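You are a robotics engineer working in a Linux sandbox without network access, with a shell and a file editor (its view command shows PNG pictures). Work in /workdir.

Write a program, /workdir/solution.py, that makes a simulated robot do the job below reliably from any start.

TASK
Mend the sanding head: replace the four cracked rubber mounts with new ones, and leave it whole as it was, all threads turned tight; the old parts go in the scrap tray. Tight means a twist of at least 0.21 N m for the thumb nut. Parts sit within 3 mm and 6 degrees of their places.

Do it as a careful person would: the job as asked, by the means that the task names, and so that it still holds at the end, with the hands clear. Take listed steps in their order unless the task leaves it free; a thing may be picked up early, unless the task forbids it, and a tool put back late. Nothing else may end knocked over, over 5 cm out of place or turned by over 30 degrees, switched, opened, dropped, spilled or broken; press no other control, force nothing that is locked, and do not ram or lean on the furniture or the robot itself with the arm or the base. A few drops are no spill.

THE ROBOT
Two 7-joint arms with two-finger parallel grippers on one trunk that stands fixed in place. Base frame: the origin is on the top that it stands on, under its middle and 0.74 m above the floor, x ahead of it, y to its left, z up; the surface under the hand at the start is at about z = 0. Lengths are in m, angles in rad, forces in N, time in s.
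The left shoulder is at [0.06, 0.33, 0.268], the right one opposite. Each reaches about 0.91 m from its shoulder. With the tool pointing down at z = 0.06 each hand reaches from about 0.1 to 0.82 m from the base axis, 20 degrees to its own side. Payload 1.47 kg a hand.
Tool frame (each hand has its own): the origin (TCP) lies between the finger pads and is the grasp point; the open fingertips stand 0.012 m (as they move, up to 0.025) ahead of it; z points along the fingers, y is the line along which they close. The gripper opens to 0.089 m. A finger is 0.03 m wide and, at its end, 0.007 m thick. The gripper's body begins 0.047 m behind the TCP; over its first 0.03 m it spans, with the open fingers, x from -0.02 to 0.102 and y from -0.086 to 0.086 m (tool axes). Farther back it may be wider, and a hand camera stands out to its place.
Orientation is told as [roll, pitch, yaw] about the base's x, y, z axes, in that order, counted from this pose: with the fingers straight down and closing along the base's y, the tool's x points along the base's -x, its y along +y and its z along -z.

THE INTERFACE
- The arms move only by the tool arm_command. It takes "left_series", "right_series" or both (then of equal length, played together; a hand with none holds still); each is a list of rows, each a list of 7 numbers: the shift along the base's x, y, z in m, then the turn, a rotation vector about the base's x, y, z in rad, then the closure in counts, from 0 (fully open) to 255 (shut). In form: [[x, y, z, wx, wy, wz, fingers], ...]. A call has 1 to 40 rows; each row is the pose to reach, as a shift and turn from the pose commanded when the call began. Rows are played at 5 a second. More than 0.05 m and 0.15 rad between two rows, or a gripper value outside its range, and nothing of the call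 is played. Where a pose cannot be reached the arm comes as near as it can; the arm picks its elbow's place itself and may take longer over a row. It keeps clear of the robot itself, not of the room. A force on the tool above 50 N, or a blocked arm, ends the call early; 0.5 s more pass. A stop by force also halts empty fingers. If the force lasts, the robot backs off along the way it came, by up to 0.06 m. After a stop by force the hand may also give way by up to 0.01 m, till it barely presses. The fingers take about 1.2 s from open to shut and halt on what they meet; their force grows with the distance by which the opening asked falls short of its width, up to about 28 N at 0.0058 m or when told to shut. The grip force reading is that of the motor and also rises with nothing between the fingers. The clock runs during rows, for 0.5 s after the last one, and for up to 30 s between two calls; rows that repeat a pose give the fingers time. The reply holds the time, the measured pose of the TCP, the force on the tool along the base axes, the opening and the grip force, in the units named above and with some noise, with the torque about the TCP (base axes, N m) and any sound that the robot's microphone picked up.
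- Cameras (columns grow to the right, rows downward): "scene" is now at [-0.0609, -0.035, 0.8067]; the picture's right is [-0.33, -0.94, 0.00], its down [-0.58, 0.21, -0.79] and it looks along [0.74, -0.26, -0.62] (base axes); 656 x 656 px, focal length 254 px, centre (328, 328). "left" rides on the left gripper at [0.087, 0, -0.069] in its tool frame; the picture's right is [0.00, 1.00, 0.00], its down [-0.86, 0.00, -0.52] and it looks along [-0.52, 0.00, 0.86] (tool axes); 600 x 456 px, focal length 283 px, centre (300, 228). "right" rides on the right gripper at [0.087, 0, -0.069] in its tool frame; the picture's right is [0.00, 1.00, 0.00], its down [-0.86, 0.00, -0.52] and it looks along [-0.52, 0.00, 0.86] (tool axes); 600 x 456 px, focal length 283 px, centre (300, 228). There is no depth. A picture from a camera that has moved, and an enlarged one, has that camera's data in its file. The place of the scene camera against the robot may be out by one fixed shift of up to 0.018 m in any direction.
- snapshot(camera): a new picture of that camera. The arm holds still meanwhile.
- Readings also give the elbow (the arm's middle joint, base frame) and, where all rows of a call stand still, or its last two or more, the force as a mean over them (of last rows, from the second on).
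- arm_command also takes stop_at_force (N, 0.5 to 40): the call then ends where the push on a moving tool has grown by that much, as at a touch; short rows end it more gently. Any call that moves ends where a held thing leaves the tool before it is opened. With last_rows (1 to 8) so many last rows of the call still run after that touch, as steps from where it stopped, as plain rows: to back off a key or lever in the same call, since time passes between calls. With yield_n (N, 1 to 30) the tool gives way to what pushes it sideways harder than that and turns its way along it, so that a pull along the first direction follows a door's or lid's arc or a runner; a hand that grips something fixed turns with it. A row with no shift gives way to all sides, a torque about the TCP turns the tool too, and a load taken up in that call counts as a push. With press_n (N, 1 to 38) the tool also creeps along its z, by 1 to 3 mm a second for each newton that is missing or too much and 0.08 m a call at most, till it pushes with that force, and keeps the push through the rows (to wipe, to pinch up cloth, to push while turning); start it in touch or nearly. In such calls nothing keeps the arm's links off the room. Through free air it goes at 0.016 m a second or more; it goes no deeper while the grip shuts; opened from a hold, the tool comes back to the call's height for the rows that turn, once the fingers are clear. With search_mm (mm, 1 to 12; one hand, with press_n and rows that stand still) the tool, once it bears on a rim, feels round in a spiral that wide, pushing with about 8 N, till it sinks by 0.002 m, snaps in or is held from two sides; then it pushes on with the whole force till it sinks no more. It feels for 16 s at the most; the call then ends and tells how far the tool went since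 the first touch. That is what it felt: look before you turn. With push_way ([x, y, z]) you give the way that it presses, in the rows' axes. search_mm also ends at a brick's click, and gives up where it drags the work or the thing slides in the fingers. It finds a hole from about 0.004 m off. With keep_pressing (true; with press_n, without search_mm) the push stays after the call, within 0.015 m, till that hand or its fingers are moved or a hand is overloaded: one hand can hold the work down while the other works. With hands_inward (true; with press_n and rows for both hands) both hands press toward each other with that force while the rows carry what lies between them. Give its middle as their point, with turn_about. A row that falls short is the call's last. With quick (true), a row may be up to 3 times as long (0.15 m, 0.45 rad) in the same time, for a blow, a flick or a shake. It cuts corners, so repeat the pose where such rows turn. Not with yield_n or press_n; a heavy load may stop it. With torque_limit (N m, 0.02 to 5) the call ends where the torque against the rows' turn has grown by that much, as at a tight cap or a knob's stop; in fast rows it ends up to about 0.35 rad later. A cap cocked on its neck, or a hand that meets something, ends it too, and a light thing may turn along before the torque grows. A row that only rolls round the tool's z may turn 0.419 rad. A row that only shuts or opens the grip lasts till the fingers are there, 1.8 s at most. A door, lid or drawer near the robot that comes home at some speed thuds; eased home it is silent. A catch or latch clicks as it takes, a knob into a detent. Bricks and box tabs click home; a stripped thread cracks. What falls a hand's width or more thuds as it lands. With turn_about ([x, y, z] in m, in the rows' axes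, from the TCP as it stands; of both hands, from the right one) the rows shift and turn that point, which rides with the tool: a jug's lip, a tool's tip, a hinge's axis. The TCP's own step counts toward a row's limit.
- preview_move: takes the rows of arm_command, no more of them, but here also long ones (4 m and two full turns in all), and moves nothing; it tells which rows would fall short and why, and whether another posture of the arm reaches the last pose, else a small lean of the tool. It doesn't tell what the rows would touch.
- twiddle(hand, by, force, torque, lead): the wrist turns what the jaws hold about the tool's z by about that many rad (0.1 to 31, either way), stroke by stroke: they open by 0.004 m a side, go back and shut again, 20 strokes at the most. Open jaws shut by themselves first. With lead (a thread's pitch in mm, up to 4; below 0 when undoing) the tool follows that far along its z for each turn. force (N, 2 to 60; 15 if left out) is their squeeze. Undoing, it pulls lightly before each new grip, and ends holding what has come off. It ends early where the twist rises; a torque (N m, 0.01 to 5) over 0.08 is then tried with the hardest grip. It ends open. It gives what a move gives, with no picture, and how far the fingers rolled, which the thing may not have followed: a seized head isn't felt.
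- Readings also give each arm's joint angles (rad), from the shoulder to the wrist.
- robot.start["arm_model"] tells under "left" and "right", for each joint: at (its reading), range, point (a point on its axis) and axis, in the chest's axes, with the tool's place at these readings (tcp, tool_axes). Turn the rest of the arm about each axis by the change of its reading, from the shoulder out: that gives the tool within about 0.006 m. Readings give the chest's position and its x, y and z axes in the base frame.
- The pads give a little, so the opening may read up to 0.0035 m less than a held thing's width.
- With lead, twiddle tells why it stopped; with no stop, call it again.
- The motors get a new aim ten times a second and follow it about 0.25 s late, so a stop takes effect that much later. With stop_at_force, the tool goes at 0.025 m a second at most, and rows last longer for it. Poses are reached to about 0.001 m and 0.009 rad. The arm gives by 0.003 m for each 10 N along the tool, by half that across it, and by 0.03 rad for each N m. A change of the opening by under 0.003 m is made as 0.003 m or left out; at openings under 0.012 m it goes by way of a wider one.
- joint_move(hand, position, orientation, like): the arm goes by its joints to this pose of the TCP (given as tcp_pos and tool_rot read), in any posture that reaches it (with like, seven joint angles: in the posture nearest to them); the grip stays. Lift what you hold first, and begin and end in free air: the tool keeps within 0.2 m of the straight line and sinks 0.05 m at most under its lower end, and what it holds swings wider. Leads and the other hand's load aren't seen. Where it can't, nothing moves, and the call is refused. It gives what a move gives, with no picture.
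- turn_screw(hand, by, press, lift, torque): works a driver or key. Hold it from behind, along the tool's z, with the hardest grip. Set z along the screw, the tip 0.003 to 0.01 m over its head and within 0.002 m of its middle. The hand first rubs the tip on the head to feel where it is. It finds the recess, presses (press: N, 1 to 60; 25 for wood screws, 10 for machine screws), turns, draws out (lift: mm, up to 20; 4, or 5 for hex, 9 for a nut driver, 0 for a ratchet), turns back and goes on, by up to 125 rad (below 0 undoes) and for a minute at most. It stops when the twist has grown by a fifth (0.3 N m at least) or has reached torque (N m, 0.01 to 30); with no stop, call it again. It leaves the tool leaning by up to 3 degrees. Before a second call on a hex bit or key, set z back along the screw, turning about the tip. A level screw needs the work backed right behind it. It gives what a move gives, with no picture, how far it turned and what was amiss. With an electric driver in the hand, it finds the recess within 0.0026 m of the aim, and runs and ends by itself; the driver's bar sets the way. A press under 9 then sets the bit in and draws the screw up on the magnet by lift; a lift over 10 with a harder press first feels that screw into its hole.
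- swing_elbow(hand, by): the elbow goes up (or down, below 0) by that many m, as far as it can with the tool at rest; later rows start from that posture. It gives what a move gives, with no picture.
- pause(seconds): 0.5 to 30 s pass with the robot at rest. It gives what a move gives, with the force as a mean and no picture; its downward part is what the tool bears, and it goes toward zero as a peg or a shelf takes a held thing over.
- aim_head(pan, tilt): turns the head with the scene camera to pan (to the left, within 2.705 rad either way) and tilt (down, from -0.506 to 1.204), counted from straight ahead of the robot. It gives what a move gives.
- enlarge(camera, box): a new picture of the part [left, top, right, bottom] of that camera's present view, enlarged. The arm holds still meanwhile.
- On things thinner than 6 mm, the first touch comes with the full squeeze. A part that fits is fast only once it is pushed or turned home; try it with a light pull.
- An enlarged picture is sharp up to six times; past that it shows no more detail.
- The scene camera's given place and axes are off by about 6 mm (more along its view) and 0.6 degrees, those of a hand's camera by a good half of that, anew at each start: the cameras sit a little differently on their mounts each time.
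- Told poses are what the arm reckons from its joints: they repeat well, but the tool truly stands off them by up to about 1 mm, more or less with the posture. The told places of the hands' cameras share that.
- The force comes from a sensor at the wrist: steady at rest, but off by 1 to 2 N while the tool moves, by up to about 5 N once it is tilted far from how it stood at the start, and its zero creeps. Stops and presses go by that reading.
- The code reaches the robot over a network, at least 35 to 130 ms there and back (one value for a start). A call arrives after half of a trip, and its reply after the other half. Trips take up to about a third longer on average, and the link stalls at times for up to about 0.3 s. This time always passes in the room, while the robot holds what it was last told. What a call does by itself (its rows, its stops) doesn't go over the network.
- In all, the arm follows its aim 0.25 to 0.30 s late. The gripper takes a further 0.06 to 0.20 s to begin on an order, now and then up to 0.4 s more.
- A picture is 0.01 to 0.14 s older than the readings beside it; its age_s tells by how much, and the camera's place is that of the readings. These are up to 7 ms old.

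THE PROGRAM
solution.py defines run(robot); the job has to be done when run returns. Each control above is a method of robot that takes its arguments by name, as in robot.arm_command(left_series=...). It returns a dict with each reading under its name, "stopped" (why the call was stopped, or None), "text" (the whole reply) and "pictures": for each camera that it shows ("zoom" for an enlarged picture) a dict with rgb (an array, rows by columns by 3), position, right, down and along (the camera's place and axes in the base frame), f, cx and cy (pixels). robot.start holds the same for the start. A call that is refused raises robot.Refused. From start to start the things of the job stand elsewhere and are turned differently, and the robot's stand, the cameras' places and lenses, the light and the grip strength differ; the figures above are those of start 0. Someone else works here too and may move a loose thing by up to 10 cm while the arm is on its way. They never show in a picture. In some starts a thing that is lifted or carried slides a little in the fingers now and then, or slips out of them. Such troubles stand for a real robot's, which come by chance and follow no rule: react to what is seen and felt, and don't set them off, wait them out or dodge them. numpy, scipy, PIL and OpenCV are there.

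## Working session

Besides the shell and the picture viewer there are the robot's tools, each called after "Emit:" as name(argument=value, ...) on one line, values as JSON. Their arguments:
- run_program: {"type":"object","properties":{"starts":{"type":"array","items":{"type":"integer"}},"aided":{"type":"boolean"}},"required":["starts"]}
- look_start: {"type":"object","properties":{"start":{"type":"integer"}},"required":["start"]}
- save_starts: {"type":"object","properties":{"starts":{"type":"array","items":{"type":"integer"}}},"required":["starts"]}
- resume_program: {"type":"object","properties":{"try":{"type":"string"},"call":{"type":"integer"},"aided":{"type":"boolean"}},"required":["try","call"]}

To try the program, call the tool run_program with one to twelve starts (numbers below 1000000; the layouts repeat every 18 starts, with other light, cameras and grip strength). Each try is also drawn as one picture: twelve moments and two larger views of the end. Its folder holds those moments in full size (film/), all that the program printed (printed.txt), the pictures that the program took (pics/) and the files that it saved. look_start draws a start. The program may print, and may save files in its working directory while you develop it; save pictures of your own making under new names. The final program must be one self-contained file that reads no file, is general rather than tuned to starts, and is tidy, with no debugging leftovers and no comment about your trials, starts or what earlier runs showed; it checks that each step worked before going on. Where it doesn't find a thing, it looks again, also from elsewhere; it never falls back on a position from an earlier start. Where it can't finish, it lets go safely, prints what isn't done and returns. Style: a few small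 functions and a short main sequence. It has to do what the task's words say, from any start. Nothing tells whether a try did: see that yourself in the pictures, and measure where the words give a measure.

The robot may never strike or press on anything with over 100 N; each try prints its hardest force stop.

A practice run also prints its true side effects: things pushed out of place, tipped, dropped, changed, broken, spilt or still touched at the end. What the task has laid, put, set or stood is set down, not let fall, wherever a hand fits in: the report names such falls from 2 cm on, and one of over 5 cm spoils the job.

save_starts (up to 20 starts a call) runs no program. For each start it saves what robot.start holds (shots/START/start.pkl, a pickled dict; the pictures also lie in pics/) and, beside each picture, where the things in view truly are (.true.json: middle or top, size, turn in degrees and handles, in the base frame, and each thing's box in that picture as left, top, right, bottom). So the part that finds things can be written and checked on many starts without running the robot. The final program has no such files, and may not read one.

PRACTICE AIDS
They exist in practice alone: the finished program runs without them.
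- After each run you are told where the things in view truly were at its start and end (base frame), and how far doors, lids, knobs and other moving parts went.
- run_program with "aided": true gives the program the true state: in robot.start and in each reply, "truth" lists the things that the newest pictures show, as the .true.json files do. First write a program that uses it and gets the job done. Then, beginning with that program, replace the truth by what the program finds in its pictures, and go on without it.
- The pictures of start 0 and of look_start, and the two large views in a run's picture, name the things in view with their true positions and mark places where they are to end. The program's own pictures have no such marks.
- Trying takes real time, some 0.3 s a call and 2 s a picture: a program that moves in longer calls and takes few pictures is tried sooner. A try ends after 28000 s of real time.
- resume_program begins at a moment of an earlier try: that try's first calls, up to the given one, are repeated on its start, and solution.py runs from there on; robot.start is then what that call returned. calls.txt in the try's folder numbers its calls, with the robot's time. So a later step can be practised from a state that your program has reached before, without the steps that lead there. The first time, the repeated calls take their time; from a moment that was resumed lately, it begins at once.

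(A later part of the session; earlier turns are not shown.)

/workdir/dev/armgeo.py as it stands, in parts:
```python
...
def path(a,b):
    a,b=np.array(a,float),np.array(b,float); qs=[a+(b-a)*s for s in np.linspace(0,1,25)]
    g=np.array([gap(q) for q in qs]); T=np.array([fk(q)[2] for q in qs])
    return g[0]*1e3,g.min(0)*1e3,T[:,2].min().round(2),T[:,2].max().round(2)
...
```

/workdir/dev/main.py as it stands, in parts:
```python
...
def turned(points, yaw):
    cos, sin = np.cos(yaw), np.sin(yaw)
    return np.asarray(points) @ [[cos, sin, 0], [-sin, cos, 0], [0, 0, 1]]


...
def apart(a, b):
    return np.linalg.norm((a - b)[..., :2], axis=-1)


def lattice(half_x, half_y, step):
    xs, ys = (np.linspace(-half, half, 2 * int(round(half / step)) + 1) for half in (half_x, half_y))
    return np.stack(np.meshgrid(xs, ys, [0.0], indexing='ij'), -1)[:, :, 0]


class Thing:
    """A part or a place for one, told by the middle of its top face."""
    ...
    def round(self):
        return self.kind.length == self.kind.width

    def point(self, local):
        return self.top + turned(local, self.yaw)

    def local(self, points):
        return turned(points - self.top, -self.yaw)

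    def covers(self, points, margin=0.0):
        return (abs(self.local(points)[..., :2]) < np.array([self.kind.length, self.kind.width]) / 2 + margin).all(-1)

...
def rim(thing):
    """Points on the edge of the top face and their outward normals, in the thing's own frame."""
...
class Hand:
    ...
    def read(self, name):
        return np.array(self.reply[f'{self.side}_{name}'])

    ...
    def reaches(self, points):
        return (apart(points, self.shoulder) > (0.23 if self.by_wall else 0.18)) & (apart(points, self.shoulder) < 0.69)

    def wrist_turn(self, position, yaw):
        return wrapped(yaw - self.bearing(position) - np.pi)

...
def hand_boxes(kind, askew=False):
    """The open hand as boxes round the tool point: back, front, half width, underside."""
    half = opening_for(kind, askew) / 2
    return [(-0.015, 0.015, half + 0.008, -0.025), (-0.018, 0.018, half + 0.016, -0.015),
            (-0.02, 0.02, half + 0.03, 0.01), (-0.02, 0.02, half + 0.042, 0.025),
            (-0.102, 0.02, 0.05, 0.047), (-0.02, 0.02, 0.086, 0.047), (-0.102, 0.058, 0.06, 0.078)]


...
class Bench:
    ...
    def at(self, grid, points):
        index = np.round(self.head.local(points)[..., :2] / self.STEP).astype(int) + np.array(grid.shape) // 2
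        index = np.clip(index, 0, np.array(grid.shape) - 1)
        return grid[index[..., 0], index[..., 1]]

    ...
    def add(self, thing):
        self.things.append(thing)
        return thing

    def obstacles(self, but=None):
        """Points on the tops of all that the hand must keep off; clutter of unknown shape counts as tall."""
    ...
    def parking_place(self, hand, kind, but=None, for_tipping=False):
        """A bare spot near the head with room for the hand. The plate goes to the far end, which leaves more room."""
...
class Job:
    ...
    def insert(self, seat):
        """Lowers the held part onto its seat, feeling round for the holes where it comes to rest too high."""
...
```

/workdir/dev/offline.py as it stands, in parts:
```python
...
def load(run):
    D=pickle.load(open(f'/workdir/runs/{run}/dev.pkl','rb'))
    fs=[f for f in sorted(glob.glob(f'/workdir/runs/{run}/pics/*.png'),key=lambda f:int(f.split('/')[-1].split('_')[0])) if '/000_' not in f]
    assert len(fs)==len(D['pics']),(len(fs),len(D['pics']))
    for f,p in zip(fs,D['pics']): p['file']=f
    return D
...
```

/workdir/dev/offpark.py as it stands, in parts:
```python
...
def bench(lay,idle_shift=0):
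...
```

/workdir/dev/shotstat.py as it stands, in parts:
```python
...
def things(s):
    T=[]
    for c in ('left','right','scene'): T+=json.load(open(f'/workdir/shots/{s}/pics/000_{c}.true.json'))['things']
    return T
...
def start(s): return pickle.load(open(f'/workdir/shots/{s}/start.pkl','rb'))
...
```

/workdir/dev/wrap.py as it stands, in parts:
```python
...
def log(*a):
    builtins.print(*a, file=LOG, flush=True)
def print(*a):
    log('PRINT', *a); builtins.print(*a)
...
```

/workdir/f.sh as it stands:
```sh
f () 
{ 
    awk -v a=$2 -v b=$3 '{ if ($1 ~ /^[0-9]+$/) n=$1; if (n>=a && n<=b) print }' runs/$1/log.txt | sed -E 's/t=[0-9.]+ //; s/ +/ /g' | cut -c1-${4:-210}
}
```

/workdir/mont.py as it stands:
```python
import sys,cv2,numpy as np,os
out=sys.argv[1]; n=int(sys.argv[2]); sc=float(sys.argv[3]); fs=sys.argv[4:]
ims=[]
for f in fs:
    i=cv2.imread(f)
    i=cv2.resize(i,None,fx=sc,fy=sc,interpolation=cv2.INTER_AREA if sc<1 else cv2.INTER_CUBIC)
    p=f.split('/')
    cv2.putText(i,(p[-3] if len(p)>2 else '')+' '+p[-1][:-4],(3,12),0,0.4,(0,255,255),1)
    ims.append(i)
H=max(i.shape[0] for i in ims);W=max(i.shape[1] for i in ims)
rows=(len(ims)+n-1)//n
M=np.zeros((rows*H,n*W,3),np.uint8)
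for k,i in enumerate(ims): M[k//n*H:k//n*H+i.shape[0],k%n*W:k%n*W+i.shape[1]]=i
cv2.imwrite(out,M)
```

```bash
cd /workdir; source f.sh; f 054_start2024 500 530 220 | grep -v "^ T" | cut -c1-330; for r in 036 042 043 048 051; do for d in runs/${r}_*; do [ -f $d/log.txt ] && echo "$(basename $d) $(grep -E '^(RAISE|SEARCH|PRINT)' $d/log.txt | cut -c1-60 | tr '\n' '|')"; done; done | cut -c1-250
```

```text
 500 arm_com p=[ 0.2807 -0.027 0.1906] r=[ 0. -0.002 -3.035] F=[-0.5 0.9 -0.2] w=0.0 q=[-1.34 0.4 2.34 2.42 -0.33 1.03 1.11] 
 501 arm_com p=[ 0.2709 -0.0113 0.1902] r=[ 0.002 -0.002 2.133] F=[-1.1 0.8 0.2] w=0.0 q=[-1.47 0.31 2.49 2.41 -0.22 1. 2.17] 
 502 pause p=[ 0.2707 -0.0114 0.19 ] r=[ 0.002 -0.002 2.134] F=[-0.9 0.6 0.3] w=0.0 q=[-1.47 0.31 2.49 2.41 -0.22 1. 2.17] 
 503 enlarge
spot nut score 0.87 share 1.00 err [0.2 0.8] yaw -0.0 tilt 0 moved 0.3
pick nut
 504 arm_com p=[ 0.2707 -0.0114 0.19 ] r=[ 0.002 -0.002 2.134] F=[-0.7 0.6 -0.1] w=0.0 q=[-1.47 0.31 2.49 2.41 -0.22 1. 2.17] 
 505 pause p=[ 0.2707 -0.0114 0.19 ] r=[ 0.002 -0.002 2.134] F=[-0.7 0.7 0.1] w=0.0 q=[-1.47 0.31 2.49 2.41 -0.22 1. 2.17] 
 506 enlarge
spot nut score 0.90 share 1.00 err [0.2 0.8] yaw -0.0 tilt 0 moved 0.0
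 507 arm_com p=[ 0.298 -0.055 0.1899] r=[ 0. 0.005 -1.072] F=[-0.7 0.9 0. ] w=0.0 q=[-1.04 0.75 2.05 2.43 -0.7 1.21 -0.64] 
 508 arm_com p=[ 0.3068 -0.0698 0.1898] r=[ 0. -0.003 0.042] F=[-0.9 1. 0. ] w=0.0 q=[-0.94 1. 2.01 2.42 -0.88 1.4 -1.63] 
 509 arm_com p=[ 0.3068 -0.0698 0.1897] r=[ 0. -0.004 0.04 ] F=[-1.1 1.1 0.1] w=0.042 q=[-0.94 1. 2.01 2.42 -0.88 1.4 -1.63] 
 510 arm_com p=[ 0.3071 -0.0699 0.0463] r=[-0.002 -0.004 0.04 ] F=[-0.8 0.8 0.4] w=0.042 q=[-0.79 0.97 1.55 2.54 -1.22 1.08 -1.52] {'stop_at_force': 10} 
 511 arm_com p=[ 0.3075 -0.0702 0.0264] r=[ 0. -0.004 0.04 ] F=[-0.8 0.4 0.3] w=0.042 q=[-0.75 0.97 1.47 2.54 -1.28 1.04 -1.5 ] {'stop_at_force': 6} 
 512 arm_com p=[ 0.3073 -0.0704 0.0263] r=[ 0.002 -0.002 0.042] F=[-0.6 0.6 0.2] w=0.0268 q=[-0.75 0.97 1.47 2.54 -1.28 1.03 -1.5 ] 
 513 arm_com p=[ 0.3074 -0.0709 0.038 ] r=[ 0.002 -0.002 0.042] F=[-0.8 0.7 -0.7] w=0.0268 q=[-0.78 0.97 1.52 2.54 -1.24 1.05 -1.52] 
 514 arm_com p=[ 0.3071 -0.0711 0.1901] r=[ 0. -0.003 0.042] F=[-0.8 0.8 -0.5] w=0.0273 q=[-0.95 0.99 2.01 2.42 -0.88 1.39 -1.64] 
insert nut
 515 arm_com p=[ 0.3083 -0.0714 0.1897] r=[ 0. -0.002 0.032] F=[-0.8 0.7 -0.6] w=0.0268 q=[-0.95 0.99 2.01 2.42 -0.88 1.39 -1.64] ['right hand out of reach, approached as far as the arm can: row 1 (row 1: the arm would m
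 516 arm_com p=[ 0.3082 -0.0714 0.1897] r=[ 0. -0.002 0.034] F=[-0.6 0.8 -0.5] w=0.0268 q=[-0.95 0.99 2.01 2.42 -0.88 1.39 -1.64] ['right hand out of reach, approached as far as the arm can: row 1 (row 1: the arm would m
 517 arm_com p=[ 0.3082 -0.0714 0.1897] r=[ 0. -0.002 0.034] F=[-0.8 0.7 -0.5] w=0.0268 q=[-0.95 0.99 2.01 2.42 -0.88 1.39 -1.64] ['right hand out of reach, approached as far as the arm can: row 1 (row 1: the arm would m
 518 arm_com p=[ 0.3082 -0.0714 0.1898] r=[ 0. -0.002 0.034] F=[-0.7 0.7 -0.4] w=0.0268 q=[-0.95 0.99 2.01 2.42 -0.88 1.39 -1.64] ['right hand out of reach, approached as far as the arm can: row 1 (row 1: the arm would m
 519 arm_com p=[ 0.3082 -0.0714 0.1897] r=[ 0. -0.002 0.034] F=[-1. 0.7 -0.5] w=0.0268 q=[-0.95 0.99 2.01 2.42 -0.88 1.39 -1.64] ['right hand out of reach, approached as far as the arm can: row 1 (row 1: the arm would me
RAISE Unfinished the arm is blocked or out of reach in insert
PRINT Stopped: the arm is blocked or out of reach. Not done: put together, check and withdraw
park nut [ 0.155 -0.115] 180 r 0.60
 520 arm_com p=[ 0.3082 -0.0714 0.1897] r=[ 0. -0.002 0.034] F=[-0.5 0.8 -0.3] w=0.0268 q=[-0.95 0.99 2.01 2.42 -0.88 1.39 -1.64] ['right hand out of reach, approached as far as the arm can: row 1 (row 1: the arm would m
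 521 arm_com p=[ 0.3082 -0.0714 0.1897] r=[ 0. -0.002 0.034] F=[-0.9 0.9 -0.3] w=0.0268 q=[-0.95 0.99 2.01 2.42 -0.88 1.39 -1.64] ['right hand out of reach, approached as far as the arm can: row 1 (row 1: the arm would m
 522 arm_com p=[ 0.3082 -0.0714 0.1897] r=[ 0. -0.002 0.034] F=[-0.8 0.9 -0.5] w=0.0268 q=[-0.95 0.99 2.01 2.42 -0.88 1.39 -1.64] ['right hand out of reach, approached as far as the arm can: row 1 (row 1: the arm would m
 523 arm_com p=[ 0.3082 -0.0714 0.1897] r=[ 0. -0.002 0.034] F=[-0.8 0.8 -0.4] w=0.0268 q=[-0.95 0.99 2.01 2.42 -0.88 1.39 -1.64] ['right hand out of reach, approached as far as the arm can: row 1 (row 1: the arm would m
 524 arm_com p=[ 0.3078 -0.0713 0.1247] r=[ 0. -0.002 0.034] F=[-0.9 0.9 -0.1] w=0.0268 q=[-0.92 0.98 1.83 2.51 -1.01 1.24 -1.6 ] {'stop_at_force': 4} 
 525 arm_com p=[ 0.3075 -0.0706 0.0599] r=[ 0. -0.002 0.034] F=[-0.8 0.7 -0.4] w=0.0268 q=[-0.82 0.96 1.6 2.54 -1.17 1.09 -1.54] {'stop_at_force': 4} 
 526 arm_com p=[ 0.3079 -0.0707 0.0264] r=[0.005 0.005 0.033] F=[-0.7 0.5 0.8] w=0.0273 q=[-0.75 0.98 1.47 2.54 -1.27 1.03 -1.5 ] {'stop_at_force': 4} ["stopped in row 13 (right hand): the force on the tool changed by as
 527 arm_com p=[ 0.308 -0.0711 0.0264] r=[0.003 0.005 0.031] F=[-1. 0.4 0.7] w=0.0273 q=[-0.75 0.97 1.47 2.54 -1.27 1.03 -1.5 ] {'stop_at_force': 4} ["stopped in row 2 (right hand): the force on the tool changed by as mu
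 528 arm_com p=[ 0.3079 -0.0711 0.0263] r=[0.003 0.005 0.031] F=[-0.7 0.6 0.4] w=0.0425 q=[-0.75 0.97 1.47 2.54 -1.27 1.03 -1.5 ] 
 529 arm_com p=[ 0.3076 -0.0717 0.23 ] r=[-0.004 -0.003 0.033] F=[-0.7 0.6 0.7] w=0.0425 q=[-0.96 0.96 2.1 2.34 -0.8 1.48 -1.66] 
 530 snapshot
END calls 530 real 1022
036_start56 RAISE Lost the plate is not in the fingers in pick|SEARCH plate|RAISE Lost the plate is not where it was seen in pick|SEARCH plate|RAISE Lost the plate is not where it was seen in pick|SEARCH plate|RAISE Lost the plate is not where it was
036_start57 RAISE Lost the plate is not where it was seen in pick|SEARCH plate|
036_start58 
036_start61 
036_start63 RAISE Lost the nut is not in the fingers in set_down|SEARCH nut|RAISE Lost the nut is not in the fingers in fetch|SEARCH nut|
036_start64 
036_start65 
036_start66 
036_start67 
036_start68 
036_start69 
036_start70 RAISE Lost the plate is not where it was seen in pick|SEARCH plate|
048_start2000 RAISE Lost the plate is not where it was seen in pick|SEARCH plate|RAISE Unfinished the elbow cannot be kept clear of the wall |PRINT Stopped: the elbow cannot be kept clear of the wall. N|
048_start2001 
048_start2002 SEARCH block|
048_start2003 
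048_start2004 
048_start2005 RAISE Unfinished the elbow cannot be kept clear of the wall |PRINT Stopped: the elbow cannot be kept clear of the wall. N|
048_start2006 
048_start2007 
048_start2008 
048_start2009 
048_start2010 
048_start2011 
051_start2000 RAISE Lost the pad is not in the fingers in pick|SEARCH pad|
051_start2005 RAISE Lost the pad is not where it was seen in pick|SEARCH pad|RAISE Unfinished the arm is blocked or out of reach in trans|PRINT Stopped: the arm is blocked or out of reach. Not done:|
051_start2012 
051_start2013 RAISE Lost the plate is not where it was seen in pick|SEARCH plate|RAISE Unfinished the arm is blocked or out of reach in trans|PRINT Stopped: the arm is blocked or out of reach. Not done:|
051_start2017 RAISE Lost the nut is not in the fingers in pick|SEARCH nut|RAISE Lost the nut is not in the fingers in pick|SEARCH nut|RAISE Unfinished the nut does not come tight in insert|PRINT Stopped: the nut does not come tight. Not done: put to|
051_start2019 RAISE Lost the washer is not in the fingers in pick|SEARCH washer|
051_start2020 RAISE Unfinished the nut does not come off in pick|PRINT Stopped: the nut does not come off. Not done: take apa|
051_start2022 RAISE Lost the pad is not where it was seen in pick|SEARCH pad|
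051_start2024 RAISE Lost the plate is not in the fingers in pick|SEARCH plate|RAISE Lost the plate is not where it was seen in pick|SEARCH plate|RAISE Lost the plate is not where it was seen in pick|SEARCH plate|RAISE Lost the plate is not where it w
051_start2025 
051_start2026 
051_start2028 
```

```bash
cd /workdir; source f.sh; f 054_start2024 515 516 520 | grep -v "^ T"; grep -n "515\|516" runs/054_start2024/calls.txt | head -5 | cut -c1-300; cat dev/armgeo.py | head -60; python3 - <<'E'
import pickle
s=pickle.load(open('/workdir/shots/100/start.pkl','rb'))
print(s['arm_model']['right'])
E
```

```text
 515 arm_com p=[ 0.3083 -0.0714 0.1897] r=[ 0. -0.002 0.032] F=[-0.8 0.7 -0.6] w=0.0268 q=[-0.95 0.99 2.01 2.42 -0.88 1.39 -1.64] ['right hand out of reach, approached as far as the arm can: row 1 (row 1: the arm would meet the other arm; short by 0.014 m and 0.122 rad)']
 516 arm_com p=[ 0.3082 -0.0714 0.1897] r=[ 0. -0.002 0.034] F=[-0.6 0.8 -0.5] w=0.0268 q=[-0.95 0.99 2.01 2.42 -0.88 1.39 -1.64] ['right hand out of reach, approached as far as the arm can: row 1 (row 1: the arm would meet the other arm; short by 0.015 m and 0.14 rad)']
515:515 1125.1 s arm_command
516:516 1125.9 s arm_command
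import pickle,numpy as np
from scipy.spatial.transform import Rotation as Ro
from scipy.optimize import least_squares
np.set_printoptions(precision=2,suppress=True,linewidth=200)
M=pickle.load(open('/workdir/shots/115/start.pkl','rb'))['arm_model']['left']
at,ax,pt=map(np.array,(M['at'],M['axis'],M['point'])); pt=pt+[0,0,.268]; tcp=np.array(M['tcp'])+[0,0,.268]; ta=np.array(M['tool_axes'])
def fk(q):
    R=np.eye(3); t=np.zeros(3); P=[];A=[]
    for i in range(7):
        p=R@pt[i]+t; a=R@ax[i]; a/=np.linalg.norm(a); P.append(p);A.append(a)
        r=Ro.from_rotvec(a*(q[i]-at[i])).as_matrix(); R=r@R; t=r@(t-p)+p
    return np.array(P),np.array(A),R@tcp+t,(R@ta.T)
V=np.array([-.7071,.7071,0]);U=np.array([.7071,.7071,0])
def spheres(q):
    P,A,t,_=fk(q); L=lambda a,b,r:[(a+(b-a)*s,r) for s in np.linspace(0,1,8)]
    left=A[3]*SIGN; fa=A[4]; knee=P[4]-fa*((P[4]-P[3])@fa); d=(P[4]-knee)/np.linalg.norm(P[4]-knee)
    up=L(P[1]+0*left,P[2],.055)+L(P[3]-.08*left,P[3]+.07*left,.05)
    fo=L(P[3]+.07*left,knee+.07*left+.04*d,.045)+L(knee+.07*left+.04*d,knee+.1*d,.045)+L(knee+.1*d,P[4],.045)+L(P[4],P[6],.05)
    return up,fo
def gap(q):
    out=[]
    for S in spheres(q):
        c=np.array([s[0] for s in S]); r=np.array([s[1] for s in S]); v=c@V
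        dz=np.maximum(.635-c[:,2],0); dv=np.maximum(.243-v,0); du=np.maximum(c@U-.705,0)
        out+= [(.444-v-r).min(),(np.sqrt(dz**2+dv**2+du**2)-r).min()]
    return np.array(out)
P,A,_,_=fk([0,0,0,2,0,1,0]); SIGN=np.sign(A[3][1])
def path(a,b):
    a,b=np.array(a,float),np.array(b,float); qs=[a+(b-a)*s for s in np.linspace(0,1,25)]
    g=np.array([gap(q) for q in qs]); T=np.array([fk(q)[2] for q in qs])
    return g[0]*1e3,g.min(0)*1e3,T[:,2].min().round(2),T[:,2].max().round(2)
def ik(pos,yaw,like):
    Rt=Ro.from_euler('z',yaw).as_matrix()@np.diag([-1,1,-1.])
    def f(q):
        _,_,t,R=fk(q); return np.r_[t-pos,.3*Ro.from_matrix(R@Rt.T).as_rotvec(),1e-3*(q-like)]
    return least_squares(f,like).x
if __name__=='__main__':
    for n,q in dict(wall=[1.21,-1.05,-.77,2.17,-.67,1.82,0],shelf=[1.11,-.45,-1.12,2,-.42,1.37,0],shelf2=[-.46,-.05,.23,1.8,.43,1.22,0],free=[-.19,-.11,-.05,2.15,0,1.09,0],s115=[1.5,-1.22,-.56,2.1,-.62,2.11,-2.2],s189=[1.22,-.92,-.72,1.97,-.58,1.9,-2.62],s2005=[1.246,-.967,-.71,1.97,-.611,1.932,-2.59],s127=[-1.9,-.69,.41,2.18,.26,1.61,1.58],s104=[-1.64,-.67,.27,2.29,.17,1.5,1.7]).items(): print(n,gap(q)*1e3,fk(q)[2])
    print(path([2.43,-.35,-2.27,1.52,-.27,1.39,0],[-.84,.43,1.07,1.52,-.38,1.42,0]))
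    print(path([.09,.27,-.1,1.7,.03,1.18,0],[-2.13,-.69,1.79,1.66,.68,1.36,0]))
    print(path([-.19,-.11,-.05,2.15,0,1.09,0],[-1.67,-.46,1.27,2.13,.47,1.2,0]))
{'at': [0.74386, 0.02932, 0.08378, 1.69751, -0.00262, 1.41459, -2.31396], 'range': [[-3.05433, 3.05433], [-2.02458, 2.05949], [-3.05433, 3.05433], [-0.05236, 3.15905], [-3.05433, 3.05433], [-1.65806, 3.10669], [-3.05433, 3.05433]], 'point': [[0.06, -0.33, 0.0], [0.06, -0.33, 0.0], [0.0663, -0.3242, 0.2929], [0.1018, -0.2855, 0.2914], [0.3389, -0.0276, 0.3148], [0.3389, -0.0276, 0.3148], [0.3904, 0.0284, 0.2178]], 'axis': [[0.0, 0.0, 1.0], [-0.6771, 0.7359, 0.0], [0.0216, 0.0199, 0.9996], [-0.7363, 0.6766, 0.0025], [0.6681, 0.7277, -0.1553], [-0.7366, 0.6763, -0.0001], [0.0002, 0.0002, -1.0]], 'slides': [False, False, False, False, False, False, False], 'tcp': [0.3904, 0.0284, 0.068], 'tool_axes': [[-1.0, -0.0004, -0.0002], [-0.0005, 1.0, 0.0002], [0.0002, 0.0002, -1.0]]}
```

```bash
cd /workdir; cat dev/offpark.py; cat dev/offline.py | head -50; ls runs/051_start2024; python3 mont.py /tmp/maps.png 4 1 runs/051_start*/map.png
```

```text
import sys; sys.path.insert(0,'/workdir/dev')
from offline import *
RUNS={0:'018_start18',1:'018_start37',2:'018_start20',3:'017_start21',4:'018_start22',5:'018_start23',6:'017_start24',7:'017_start25',8:'017_start26',9:'018_start27',10:'017_start28',11:'018_start29',12:'018_start30',13:'018_start31',14:'018_start32',15:'017_start33',16:'018_start34',17:'017_start35'}
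class H(M.Hand):
    def __init__(s,side): s.side=side; s.mirror=1 if side=='left' else -1; s.shoulder=np.array([.06,.33*s.mirror,0]); s.angles=np.zeros(3); s.by_wall=side=='left'
def parts(lay):
    D=load(RUNS[lay]); head=M.Thing(M.PAD,*D['head']); views=[]
    for p in D['pics']:
        if 'zoom' in p['file']: break
        views.append(view(D,p))
    S=pickle.load(open(f'/workdir/shots/{lay}/start.pkl','rb')); side='left' if head.top[1]>0 else 'right'
    idle=np.array(S[('right' if side=='left' else 'left')+'_tcp_pos']); u,v,z=head.local(idle)
    if v<0: idle=head.point([u-.05,min(v,-.45),z])
    T={}
    for p in D['pics'][:12]:
        for t in p['truth']:
            if 'centre' in t: T.setdefault(t['name'],t)
    return D,head,views,side,idle,T
def bench(lay,idle_shift=0):
    D,head,views,side,idle,T=parts(lay)
    b=M.Bench(head,views,idle)
    tr=b.add(M.Thing(M.TRAY,[*T['scrap tray']['centre'][:2],.03],np.radians(T['scrap tray']['yaw'])))
    bl=b.add(M.Thing(M.BLOCK,[*T['spares block']['centre'][:2],.016],np.radians(T['spares block']['yaw']+90)))
    b.clutter=b.opened(b.clutter&~tr.covers(b.cells,.03)&~bl.covers(b.cells,.03))
    for k in (M.PAD,M.NUT,M.WASHER,M.PLATE): b.add(b.seat(k))
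    for x in (-.0675,-.0225,.0225,.0675): b.add(M.Thing(M.NEW,bl.point([x,-.02,.024])))
    return b,H(side),tr,bl
def draw(b,hand):
    im=np.dstack([b.grey*120,b.green*160+b.grey*80,b.grey*120]).astype('u1')
    c=b.obstacles(); i=np.round(b.head.local(c)[:,:2]/b.STEP).astype(int)+np.array(im.shape[:2])//2
    ok=(i>=0).all(1)&(i<im.shape[:2]).all(1); im[i[ok,0],i[ok,1]]=np.c_[255-np.minimum(c[ok,2],.27)*900,0*c[ok,2],255+0*c[ok,2]]
    r=M.apart(b.cells,hand.shoulder); im[(abs(r-.26)<.003)|(abs(r-.43)<.003)]=255
    return im.transpose(1,0,2)[::-1][10:135,:190]
if __name__=='__main__':
    ims=[]
    for lay in map(int,sys.argv[1].split(',')):
        b,hand,tr,bl=bench(lay); out=[]
        for k in [getattr(M,n) for n in sys.argv[2].split(',')]:
            try: p=b.add(b.parking_place(hand,k)); out.append(f"{k.name} {b.head.local(p.top)[:2]} {np.degrees(p.yaw-b.head.yaw):.0f} r{M.apart(p.top,hand.shoulder):.2f} m{1e3*getattr(b,'dev_merit',0):.0f}")
            except M.Unfinished: out.append(k.name+' NONE')
        print(lay,hand.side,'; '.join(out)); im=cv2.resize(draw(b,hand),None,fx=1.7,fy=1.7,interpolation=cv2.INTER_AREA); cv2.putText(im,str(lay),(3,15),0,.5,(0,255,255)); ims.append(im)
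    while len(ims)%4: ims.append(ims[0]*0)
    cv2.imwrite('/tmp/m.png',np.vstack([np.hstack(ims[i:i+4]) for i in range(0,len(ims),4)]))
import sys,pickle,glob,json,re,cv2,numpy as np
np.set_printoptions(precision=2,suppress=True,linewidth=200)
def load(run):
    D=pickle.load(open(f'/workdir/runs/{run}/dev.pkl','rb'))
    fs=[f for f in sorted(glob.glob(f'/workdir/runs/{run}/pics/*.png'),key=lambda f:int(f.split('/')[-1].split('_')[0])) if '/000_' not in f]
    assert len(fs)==len(D['pics']),(len(fs),len(D['pics']))
    for f,p in zip(fs,D['pics']): p['file']=f
    return D
def picture(f):
    j=json.load(open(f[:-4]+'.json')); j['rgb']=cv2.imread(f)[...,::-1].copy()
    return j
sys.path.insert(0,'/workdir/dev')
import main as M
from scipy.spatial.transform import Rotation
def view(D,p):
    if isinstance(p,int): p=[q for q in D['pics'] if q['n']==p][0]
    pic=picture(p['file']); fr=Rotation.from_euler('xyz',p['arm']['tool_rot']).apply(D.get('camera',CAM)); fr[0]+=p['arm']['tcp_pos']
    v=M.View(pic,D.setdefault('gains',M.white_balance(picture(D['pics'][0]['file']))),fr,D['fix']); v.p=p; v.raw=pic['rgb']; return v
CAM=np.array([[-0.087,0,0.0693],[0,1,0],[0.856,0,0.517],[0.517,0,-0.856]])
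COL=dict(green=(0,110,0),slate=(120,120,190),neutral=(200,200,200),warm=(200,220,200),glare=(255,255,255),salmon=(250,150,140),red=(255,0,0),wood=(220,190,90),rubber=(255,120,0),brass=(255,255,0),black=(0,255,255))
def labels(v):
    o=np.zeros(v.hsv.shape,'u1')
    for n,c in COL.items():
        o[cv2.inRange(v.hsv,M.COLOURS[n][::2],M.COLOURS[n][1::2])>0]=c
    return o[...,::-1]
def truth(v,name): return [t for t in v.p['truth'] or [] if name in t['name'] and 'centre' in t]
calls.txt
dev.pkl
film
film.png
log.txt
map.png
pics
printed.txt
solution.py
```

View /tmp/maps.png

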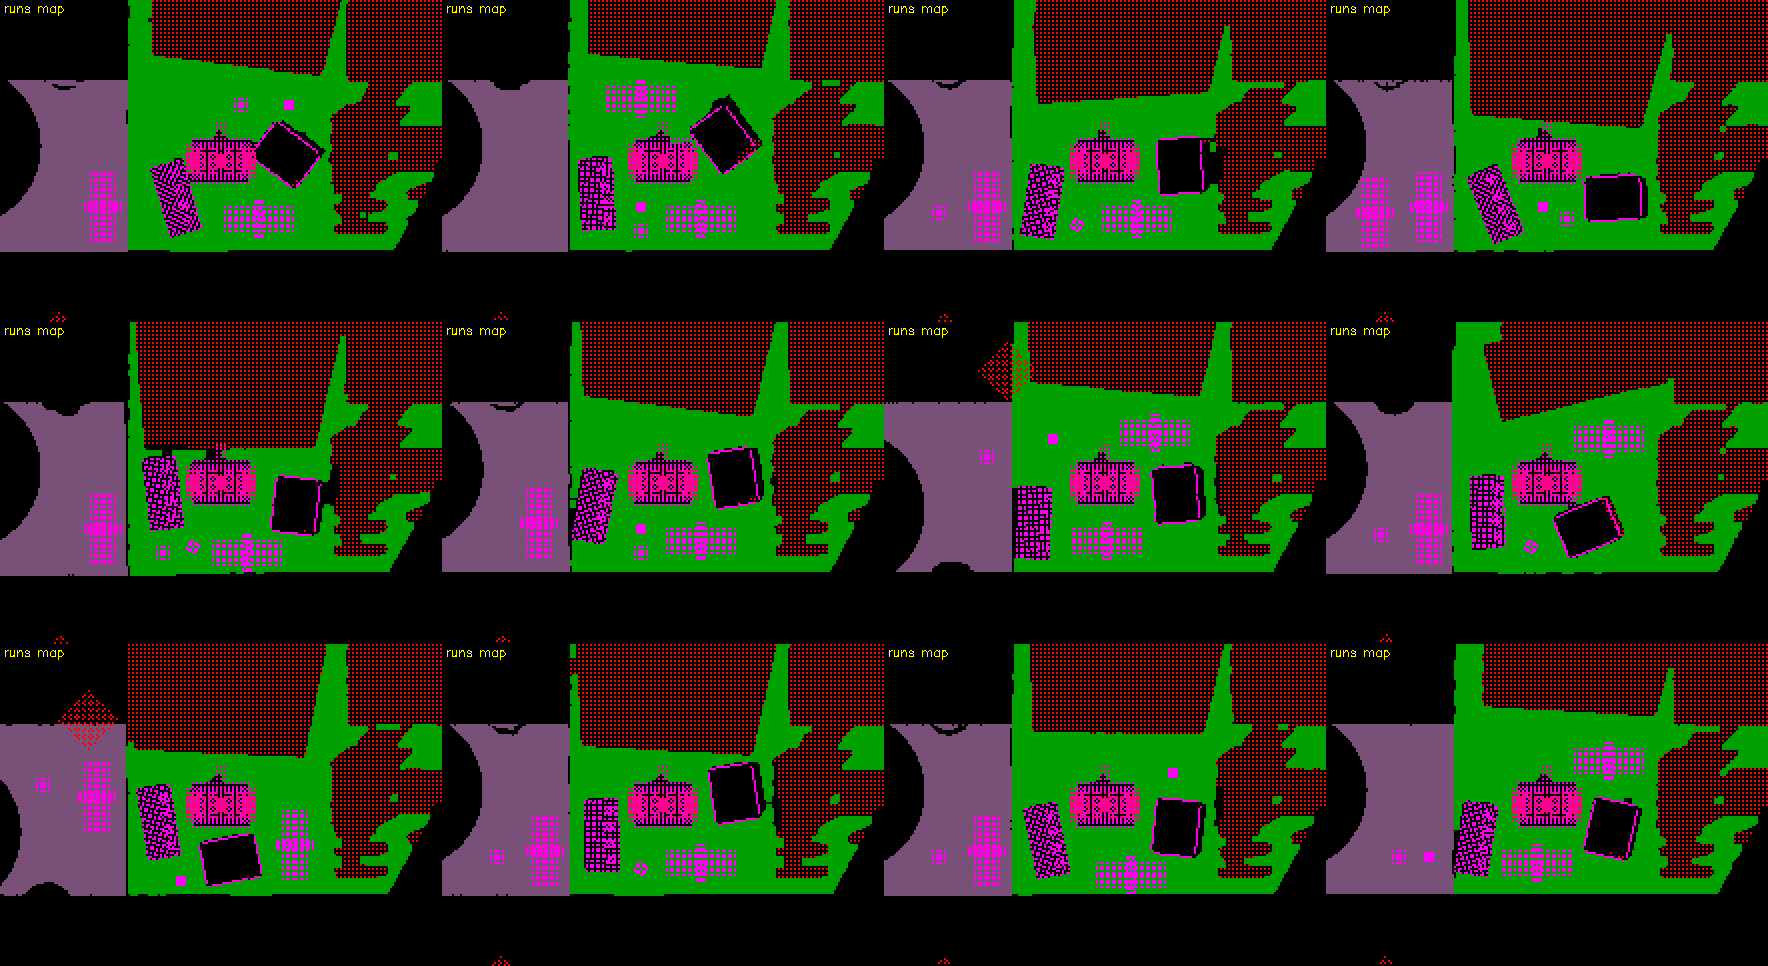

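```bash
cd /workdir; cat > dev/offrisk.py <<'E'
import sys; sys.path.insert(0,'/workdir/dev')
from offpark import *
def bench2(lay):
    b,hand,tr,bl=bench(lay)
    if hand.by_wall: b.idle_hand=np.array([.52,-.17,.3]) if b.idle_hand[1]>-.17 else b.idle_hand
    return b,hand
def risk(b,hand,thing):
    kind,cloud=thing.kind,b.obstacles(but=thing); low=cloud[(cloud[:,2]>.003)&(M.apart(cloud,b.idle_hand)>.08)]; edge=M.rim(thing)[0]; out=[]
    for shift in M.lattice(.1,.1,.02).reshape(-1,3):
        t=M.Thing(kind,thing.top+shift,thing.yaw)
        if not .045<M.apart(shift,0)<.101 or t.covers(low,.008).any() or not b.at(b.ground,t.point(edge)).all(): continue
        turns=np.radians(np.arange(0,360,30)) if t.round else (0,np.pi)
        x,y,z=0,0,0
        pos=t.top+kind.grip*M.UP; near=cloud[M.apart(cloud,pos)<.2]
        def gap(yaw):
            x,y,z=M.turned(near[near[:,2]>pos[2]-M.FINGERTIP-.001]-pos,-yaw).T
            return min(np.max([back-x,x-front,abs(y)-half,2*(under-z)],0).min(initial=.02) for back,front,half,under in M.hand_boxes(kind))-(abs(hand.wrist_turn(pos,yaw))>2.4)
        out.append((max(gap(t.yaw+a) for a in turns)<-.004, not hand.reaches(pos), M.apart(pos,b.idle_hand)<.13))
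    out=np.array(out or [(0,0,0)]); return out.mean(0),out.any(1).mean(),len(out)
if __name__=='__main__':
    tot={}
    for lay in range(18):
        b,hand=bench2(lay); P={}
        for k in (M.PLATE,M.PAD,M.WASHER,M.NUT): P[k]=b.add(b.parking_place(hand,k))
        b.things=[t for t in b.things if t.loose and t.kind is not M.NEW]
        out=[]
        for k in (M.PLATE,M.WASHER,M.NUT,M.PAD):
            r=risk(b,hand,P[k]); b.things.remove(P[k]); tot.setdefault(k.name,[]).append(r[1])
            out.append(f"{k.name} {b.head.local(P[k].top)[:2]} r{M.apart(P[k].top,hand.shoulder):.2f} {(100*r[0]).astype(int)}/{r[2]}")
        print(lay,hand.side[0],'; '.join(out))
    print({k:round(np.mean(v),3) for k,v in tot.items()})
E
time python3 dev/offrisk.py; for d in runs/036_* runs/048_* runs/051_*; do python3 - $d <<'E'
import sys,re,numpy as np
L=open(sys.argv[1]+'/log.txt').read().split('\n'); last={}
for l in L:
    if l.startswith('      T '):
        for m in re.finditer(r'([a-z ]+) \[([^\]]+)\] y(\S+) t(\d+)',l[8:]):
            n=m.group(1).strip(); p=np.array(m.group(2).split(','),float)
            if 'crack' in n or 'new' in n: continue
            if n in last and p[2]<.03 and last[n][0][2]<.03 and np.linalg.norm(p-last[n][0])>.02: print(sys.argv[1],n,last[n],p,m.group(3),m.group(4),round(np.linalg.norm(p-last[n][0]),3))
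            last[n]=(p,m.group(3))
E
done
```

```text
0 r plate [ 0.15 -0.11] r0.55 [16  0  0]/6; washer [-0.42  0.08] r0.34 [11  0 11]/59; nut [-0.3   0.03] r0.30 [15  0 17]/40; pad [-0.06 -0.15] r0.34 [19  0  0]/26
1 l plate [ 0.02 -0.16] r0.55 [0 0 0]/6; washer [-0.13 -0.16] r0.46 [0 0 0]/27; nut [-0.41 -0.13] r0.36 [0 0 0]/42; pad [-0.3  -0.11] r0.35 [0 0 0]/29
2 l plate [ 0.1  -0.15] r0.60 [21  0  0]/14; washer [0.17 0.14] r0.55 [63  0  0]/33; nut [0.05 0.14] r0.43 [38  0  0]/36; pad [-0.3  -0.11] r0.35 [0 0 0]/33
3 l plate [ 0.09 -0.15] r0.60 [18  0  0]/16; washer [-0.06 -0.12] r0.47 [0 0 0]/24; nut [-0.06 -0.18] r0.51 [0 0 0]/33; pad [-0.31 -0.1 ] r0.33 [0 0 0]/27
4 r plate [0.14 0.12] r0.64 [73 26  0]/19; washer [-0.13  0.11] r0.44 [25  0  0]/43; nut [-0.19  0.08] r0.38 [0 0 0]/50; pad [-0.01 -0.15] r0.38 [0 0 0]/10
5 r plate [ 0.14 -0.16] r0.52 [100   0   0]/4; washer [ 0.02 -0.1 ] r0.42 [6 0 0]/16; nut [-0.3   0.05] r0.32 [25  0 29]/55; pad [-0.06 -0.18] r0.33 [17  0  0]/17
6 l plate [0.17 0.08] r0.57 [93  0  0]/16; washer [-0.04 -0.13] r0.49 [7 0 0]/13; nut [-0.03 -0.19] r0.54 [0 0 0]/21; pad [-0.3  -0.12] r0.35 [0 0 0]/28
7 l plate [ 0.09 -0.15] r0.60 [18  0  0]/16; washer [-0.06 -0.12] r0.47 [0 0 0]/20; nut [-0.06 -0.18] r0.51 [3 0 0]/26; pad [-0.3  -0.11] r0.35 [0 0 0]/25
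8 r plate [ 0.17 -0.1 ] r0.61 [78  8  0]/23; washer [-0.09 -0.19] r0.35 [8 0 0]/12; nut [-0.46  0.07] r0.32 [1 0 8]/56; pad [-0.31  0.03] r0.31 [32  0  6]/43
9 l plate [ 0.1  -0.14] r0.60 [25  0  0]/16; washer [-0.06 -0.16] r0.50 [0 0 0]/25; nut [-0.42 -0.13] r0.36 [0 0 0]/42; pad [-0.3  -0.11] r0.35 [0 0 0]/27
10 l plate [ 0.05 -0.18] r0.58 [12  0  0]/8; washer [0.17 0.08] r0.56 [81  0  0]/37; nut [-0.42 -0.13] r0.36 [0 0 0]/42; pad [-0.3  -0.11] r0.35 [0 0 0]/26
11 r plate [-0.03 -0.15] r0.37 [8 0 0]/12; washer [0.17 0.08] r0.64 [84 34  0]/32; nut [-0.28  0.  ] r0.28 [35  0 35]/40; pad [ 0.17 -0.18] r0.55 [12  0  0]/8
12 l plate [0.15 0.11] r0.54 [73  0  0]/15; washer [-0.3  -0.13] r0.36 [0 0 0]/30; nut [-0.37 -0.13] r0.36 [0 0 0]/55; pad [-0.03 -0.14] r0.51 [0 0 0]/6
13 r plate [ 0.11 -0.16] r0.45 [37  0  0]/8; washer [ 0.01 -0.1 ] r0.37 [5 0 0]/18; nut [-0.31  0.02] r0.27 [20  3 25]/58; pad [-0.09 -0.16] r0.26 [12 12  0]/24
14 l plate [ 0.06 -0.14] r0.57 [16  0  0]/12; washer [-0.07 -0.15] r0.48 [0 0 0]/21; nut [-0.41 -0.13] r0.36 [0 0 0]/42; pad [-0.3  -0.11] r0.35 [0 0 0]/25
15 l plate [-0.3  -0.11] r0.35 [6 0 0]/15; washer [-0.01 -0.12] r0.50 [12  0  0]/16; nut [ 0.03 -0.16] r0.56 [4 0 0]/21; pad [-0.42 -0.13] r0.36 [0 0 0]/32
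16 r plate [-0.02 -0.15] r0.37 [8 0 0]/12; washer [ 0.11 -0.18] r0.49 [0 0 0]/25; nut [0.17 0.08] r0.64 [88 37  0]/35; pad [-0.34 -0.01] r0.25 [31 19 31]/41
17 r plate [ 0.01 -0.18] r0.39 [0 0 0]/2; washer [ 0.15 -0.19] r0.53 [31  0  0]/22; nut [-0.41  0.14] r0.40 [0 0 0]/28; pad [-0.31  0.08] r0.34 [0 0 0]/27
{'plate': np.float64(0.339), 'washer': np.float64(0.189), 'nut': np.float64(0.145), 'pad': np.float64(0.089)}
runs/036_start57 pad plate (array([0.708, 0.432, 0.005]), '45.0') [0.715 0.461 0.005] 44.0 0 0.03
runs/036_start63 thumb nut (array([0.585, 0.293, 0.006]), '9.0') [0.54  0.268 0.006] 9.0 0 0.051
runs/036_start70 pad plate (array([ 0.375, -0.488,  0.005]), '-45.0') [ 0.335 -0.435  0.005] -42.0 0 0.066
runs/048_start2000 pad plate (array([0.675, 0.422, 0.005]), '45.0') [0.732 0.439 0.005] 44.0 0 0.059
runs/051_start2000 sanding p (array([0.358, 0.145, 0.017]), '-45.0') [0.275 0.099 0.017] -47.0 15 0.095
runs/051_start2005 sanding p (array([0.335, 0.505, 0.017]), '45.0') [0.301 0.434 0.017] 45.0 15 0.079
runs/051_start2013 pad plate (array([0.358, 0.145, 0.005]), '-45.0') [0.276 0.181 0.005] -44.0 0 0.09
runs/051_start2017 thumb nut (array([0.504, 0.211, 0.019]), '167.0') [0.457 0.144 0.006] 113.0 180 0.083
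runs/051_start2019 thick was (array([0.527, 0.314, 0.003]), '-45.0') [0.561 0.379 0.003] -52.0 0 0.073
runs/051_start2022 sanding p (array([0.358, 0.145, 0.017]), '-45.0') [0.285 0.178 0.017] -44.0 15 0.08
runs/051_start2024 pad plate (array([ 0.6  , -0.651,  0.005]), '44.0') [ 0.657 -0.643  0.005] 44.0 0 0.058
real	0m51.478s
user	0m50.241s
sys	0m1.239s
```

```bash
cd /workdir; python3 - <<'E'
import json,glob
for s in (104,112):
    seen=set()
    for f in glob.glob(f'shots/{s}/**/*.true.json',recursive=True):
        d=json.load(open(f)); d=d if isinstance(d,list) else d.get('things',d)
        for t in d:
            if isinstance(t,dict) and t['name'] not in seen and not any(k in t['name'] for k in ('mount','nut ','washer')):
                seen.add(t['name']); print(s,{k:v for k,v in t.items() if k in('name','centre','top','size','yaw')})
E
ls runs/051_start2024/film | head -20
```

```text
104 {'name': 'pad plate', 'centre': [0.484, 0.435, 0.109], 'size': [0.17, 0.058, 0.01], 'yaw': 45.0}
104 {'name': 'sanding pad', 'centre': [0.484, 0.435, 0.124], 'size': [0.174, 0.058, 0.034], 'yaw': 45.0}
104 {'name': 'scrap tray', 'top': [0.627, 0.558, 0.004], 'size': [0.104, 0.134], 'yaw': 46.0}
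104 {'name': 'leaflet', 'centre': [0.337, 0.638, 0.133], 'size': [0.42, 0.193, 0.265], 'yaw': 48.0}
104 {'name': 'spares block', 'centre': [0.447, 0.254, 0.008], 'size': [0.08, 0.176, 0.016], 'yaw': 36.0}
112 {'name': 'pad plate', 'centre': [0.506, -0.414, 0.109], 'size': [0.17, 0.058, 0.01], 'yaw': -45.0}
112 {'name': 'sanding pad', 'centre': [0.506, -0.414, 0.124], 'size': [0.174, 0.058, 0.034], 'yaw': -45.0}
112 {'name': 'scrap tray', 'top': [0.61, -0.56, 0.004], 'size': [0.104, 0.134], 'yaw': -40.0}
112 {'name': 'spares block', 'centre': [0.309, -0.359, 0.008], 'size': [0.08, 0.176, 0.016], 'yaw': -47.0}
00_0s.png
01_27s.png
02_44s.png
03_69s.png
04_161s.png
05_314s.png
06_372s.png
07_462s.png
08_545s.png
09_673s.png
10_789s.png
11_959s.png
```

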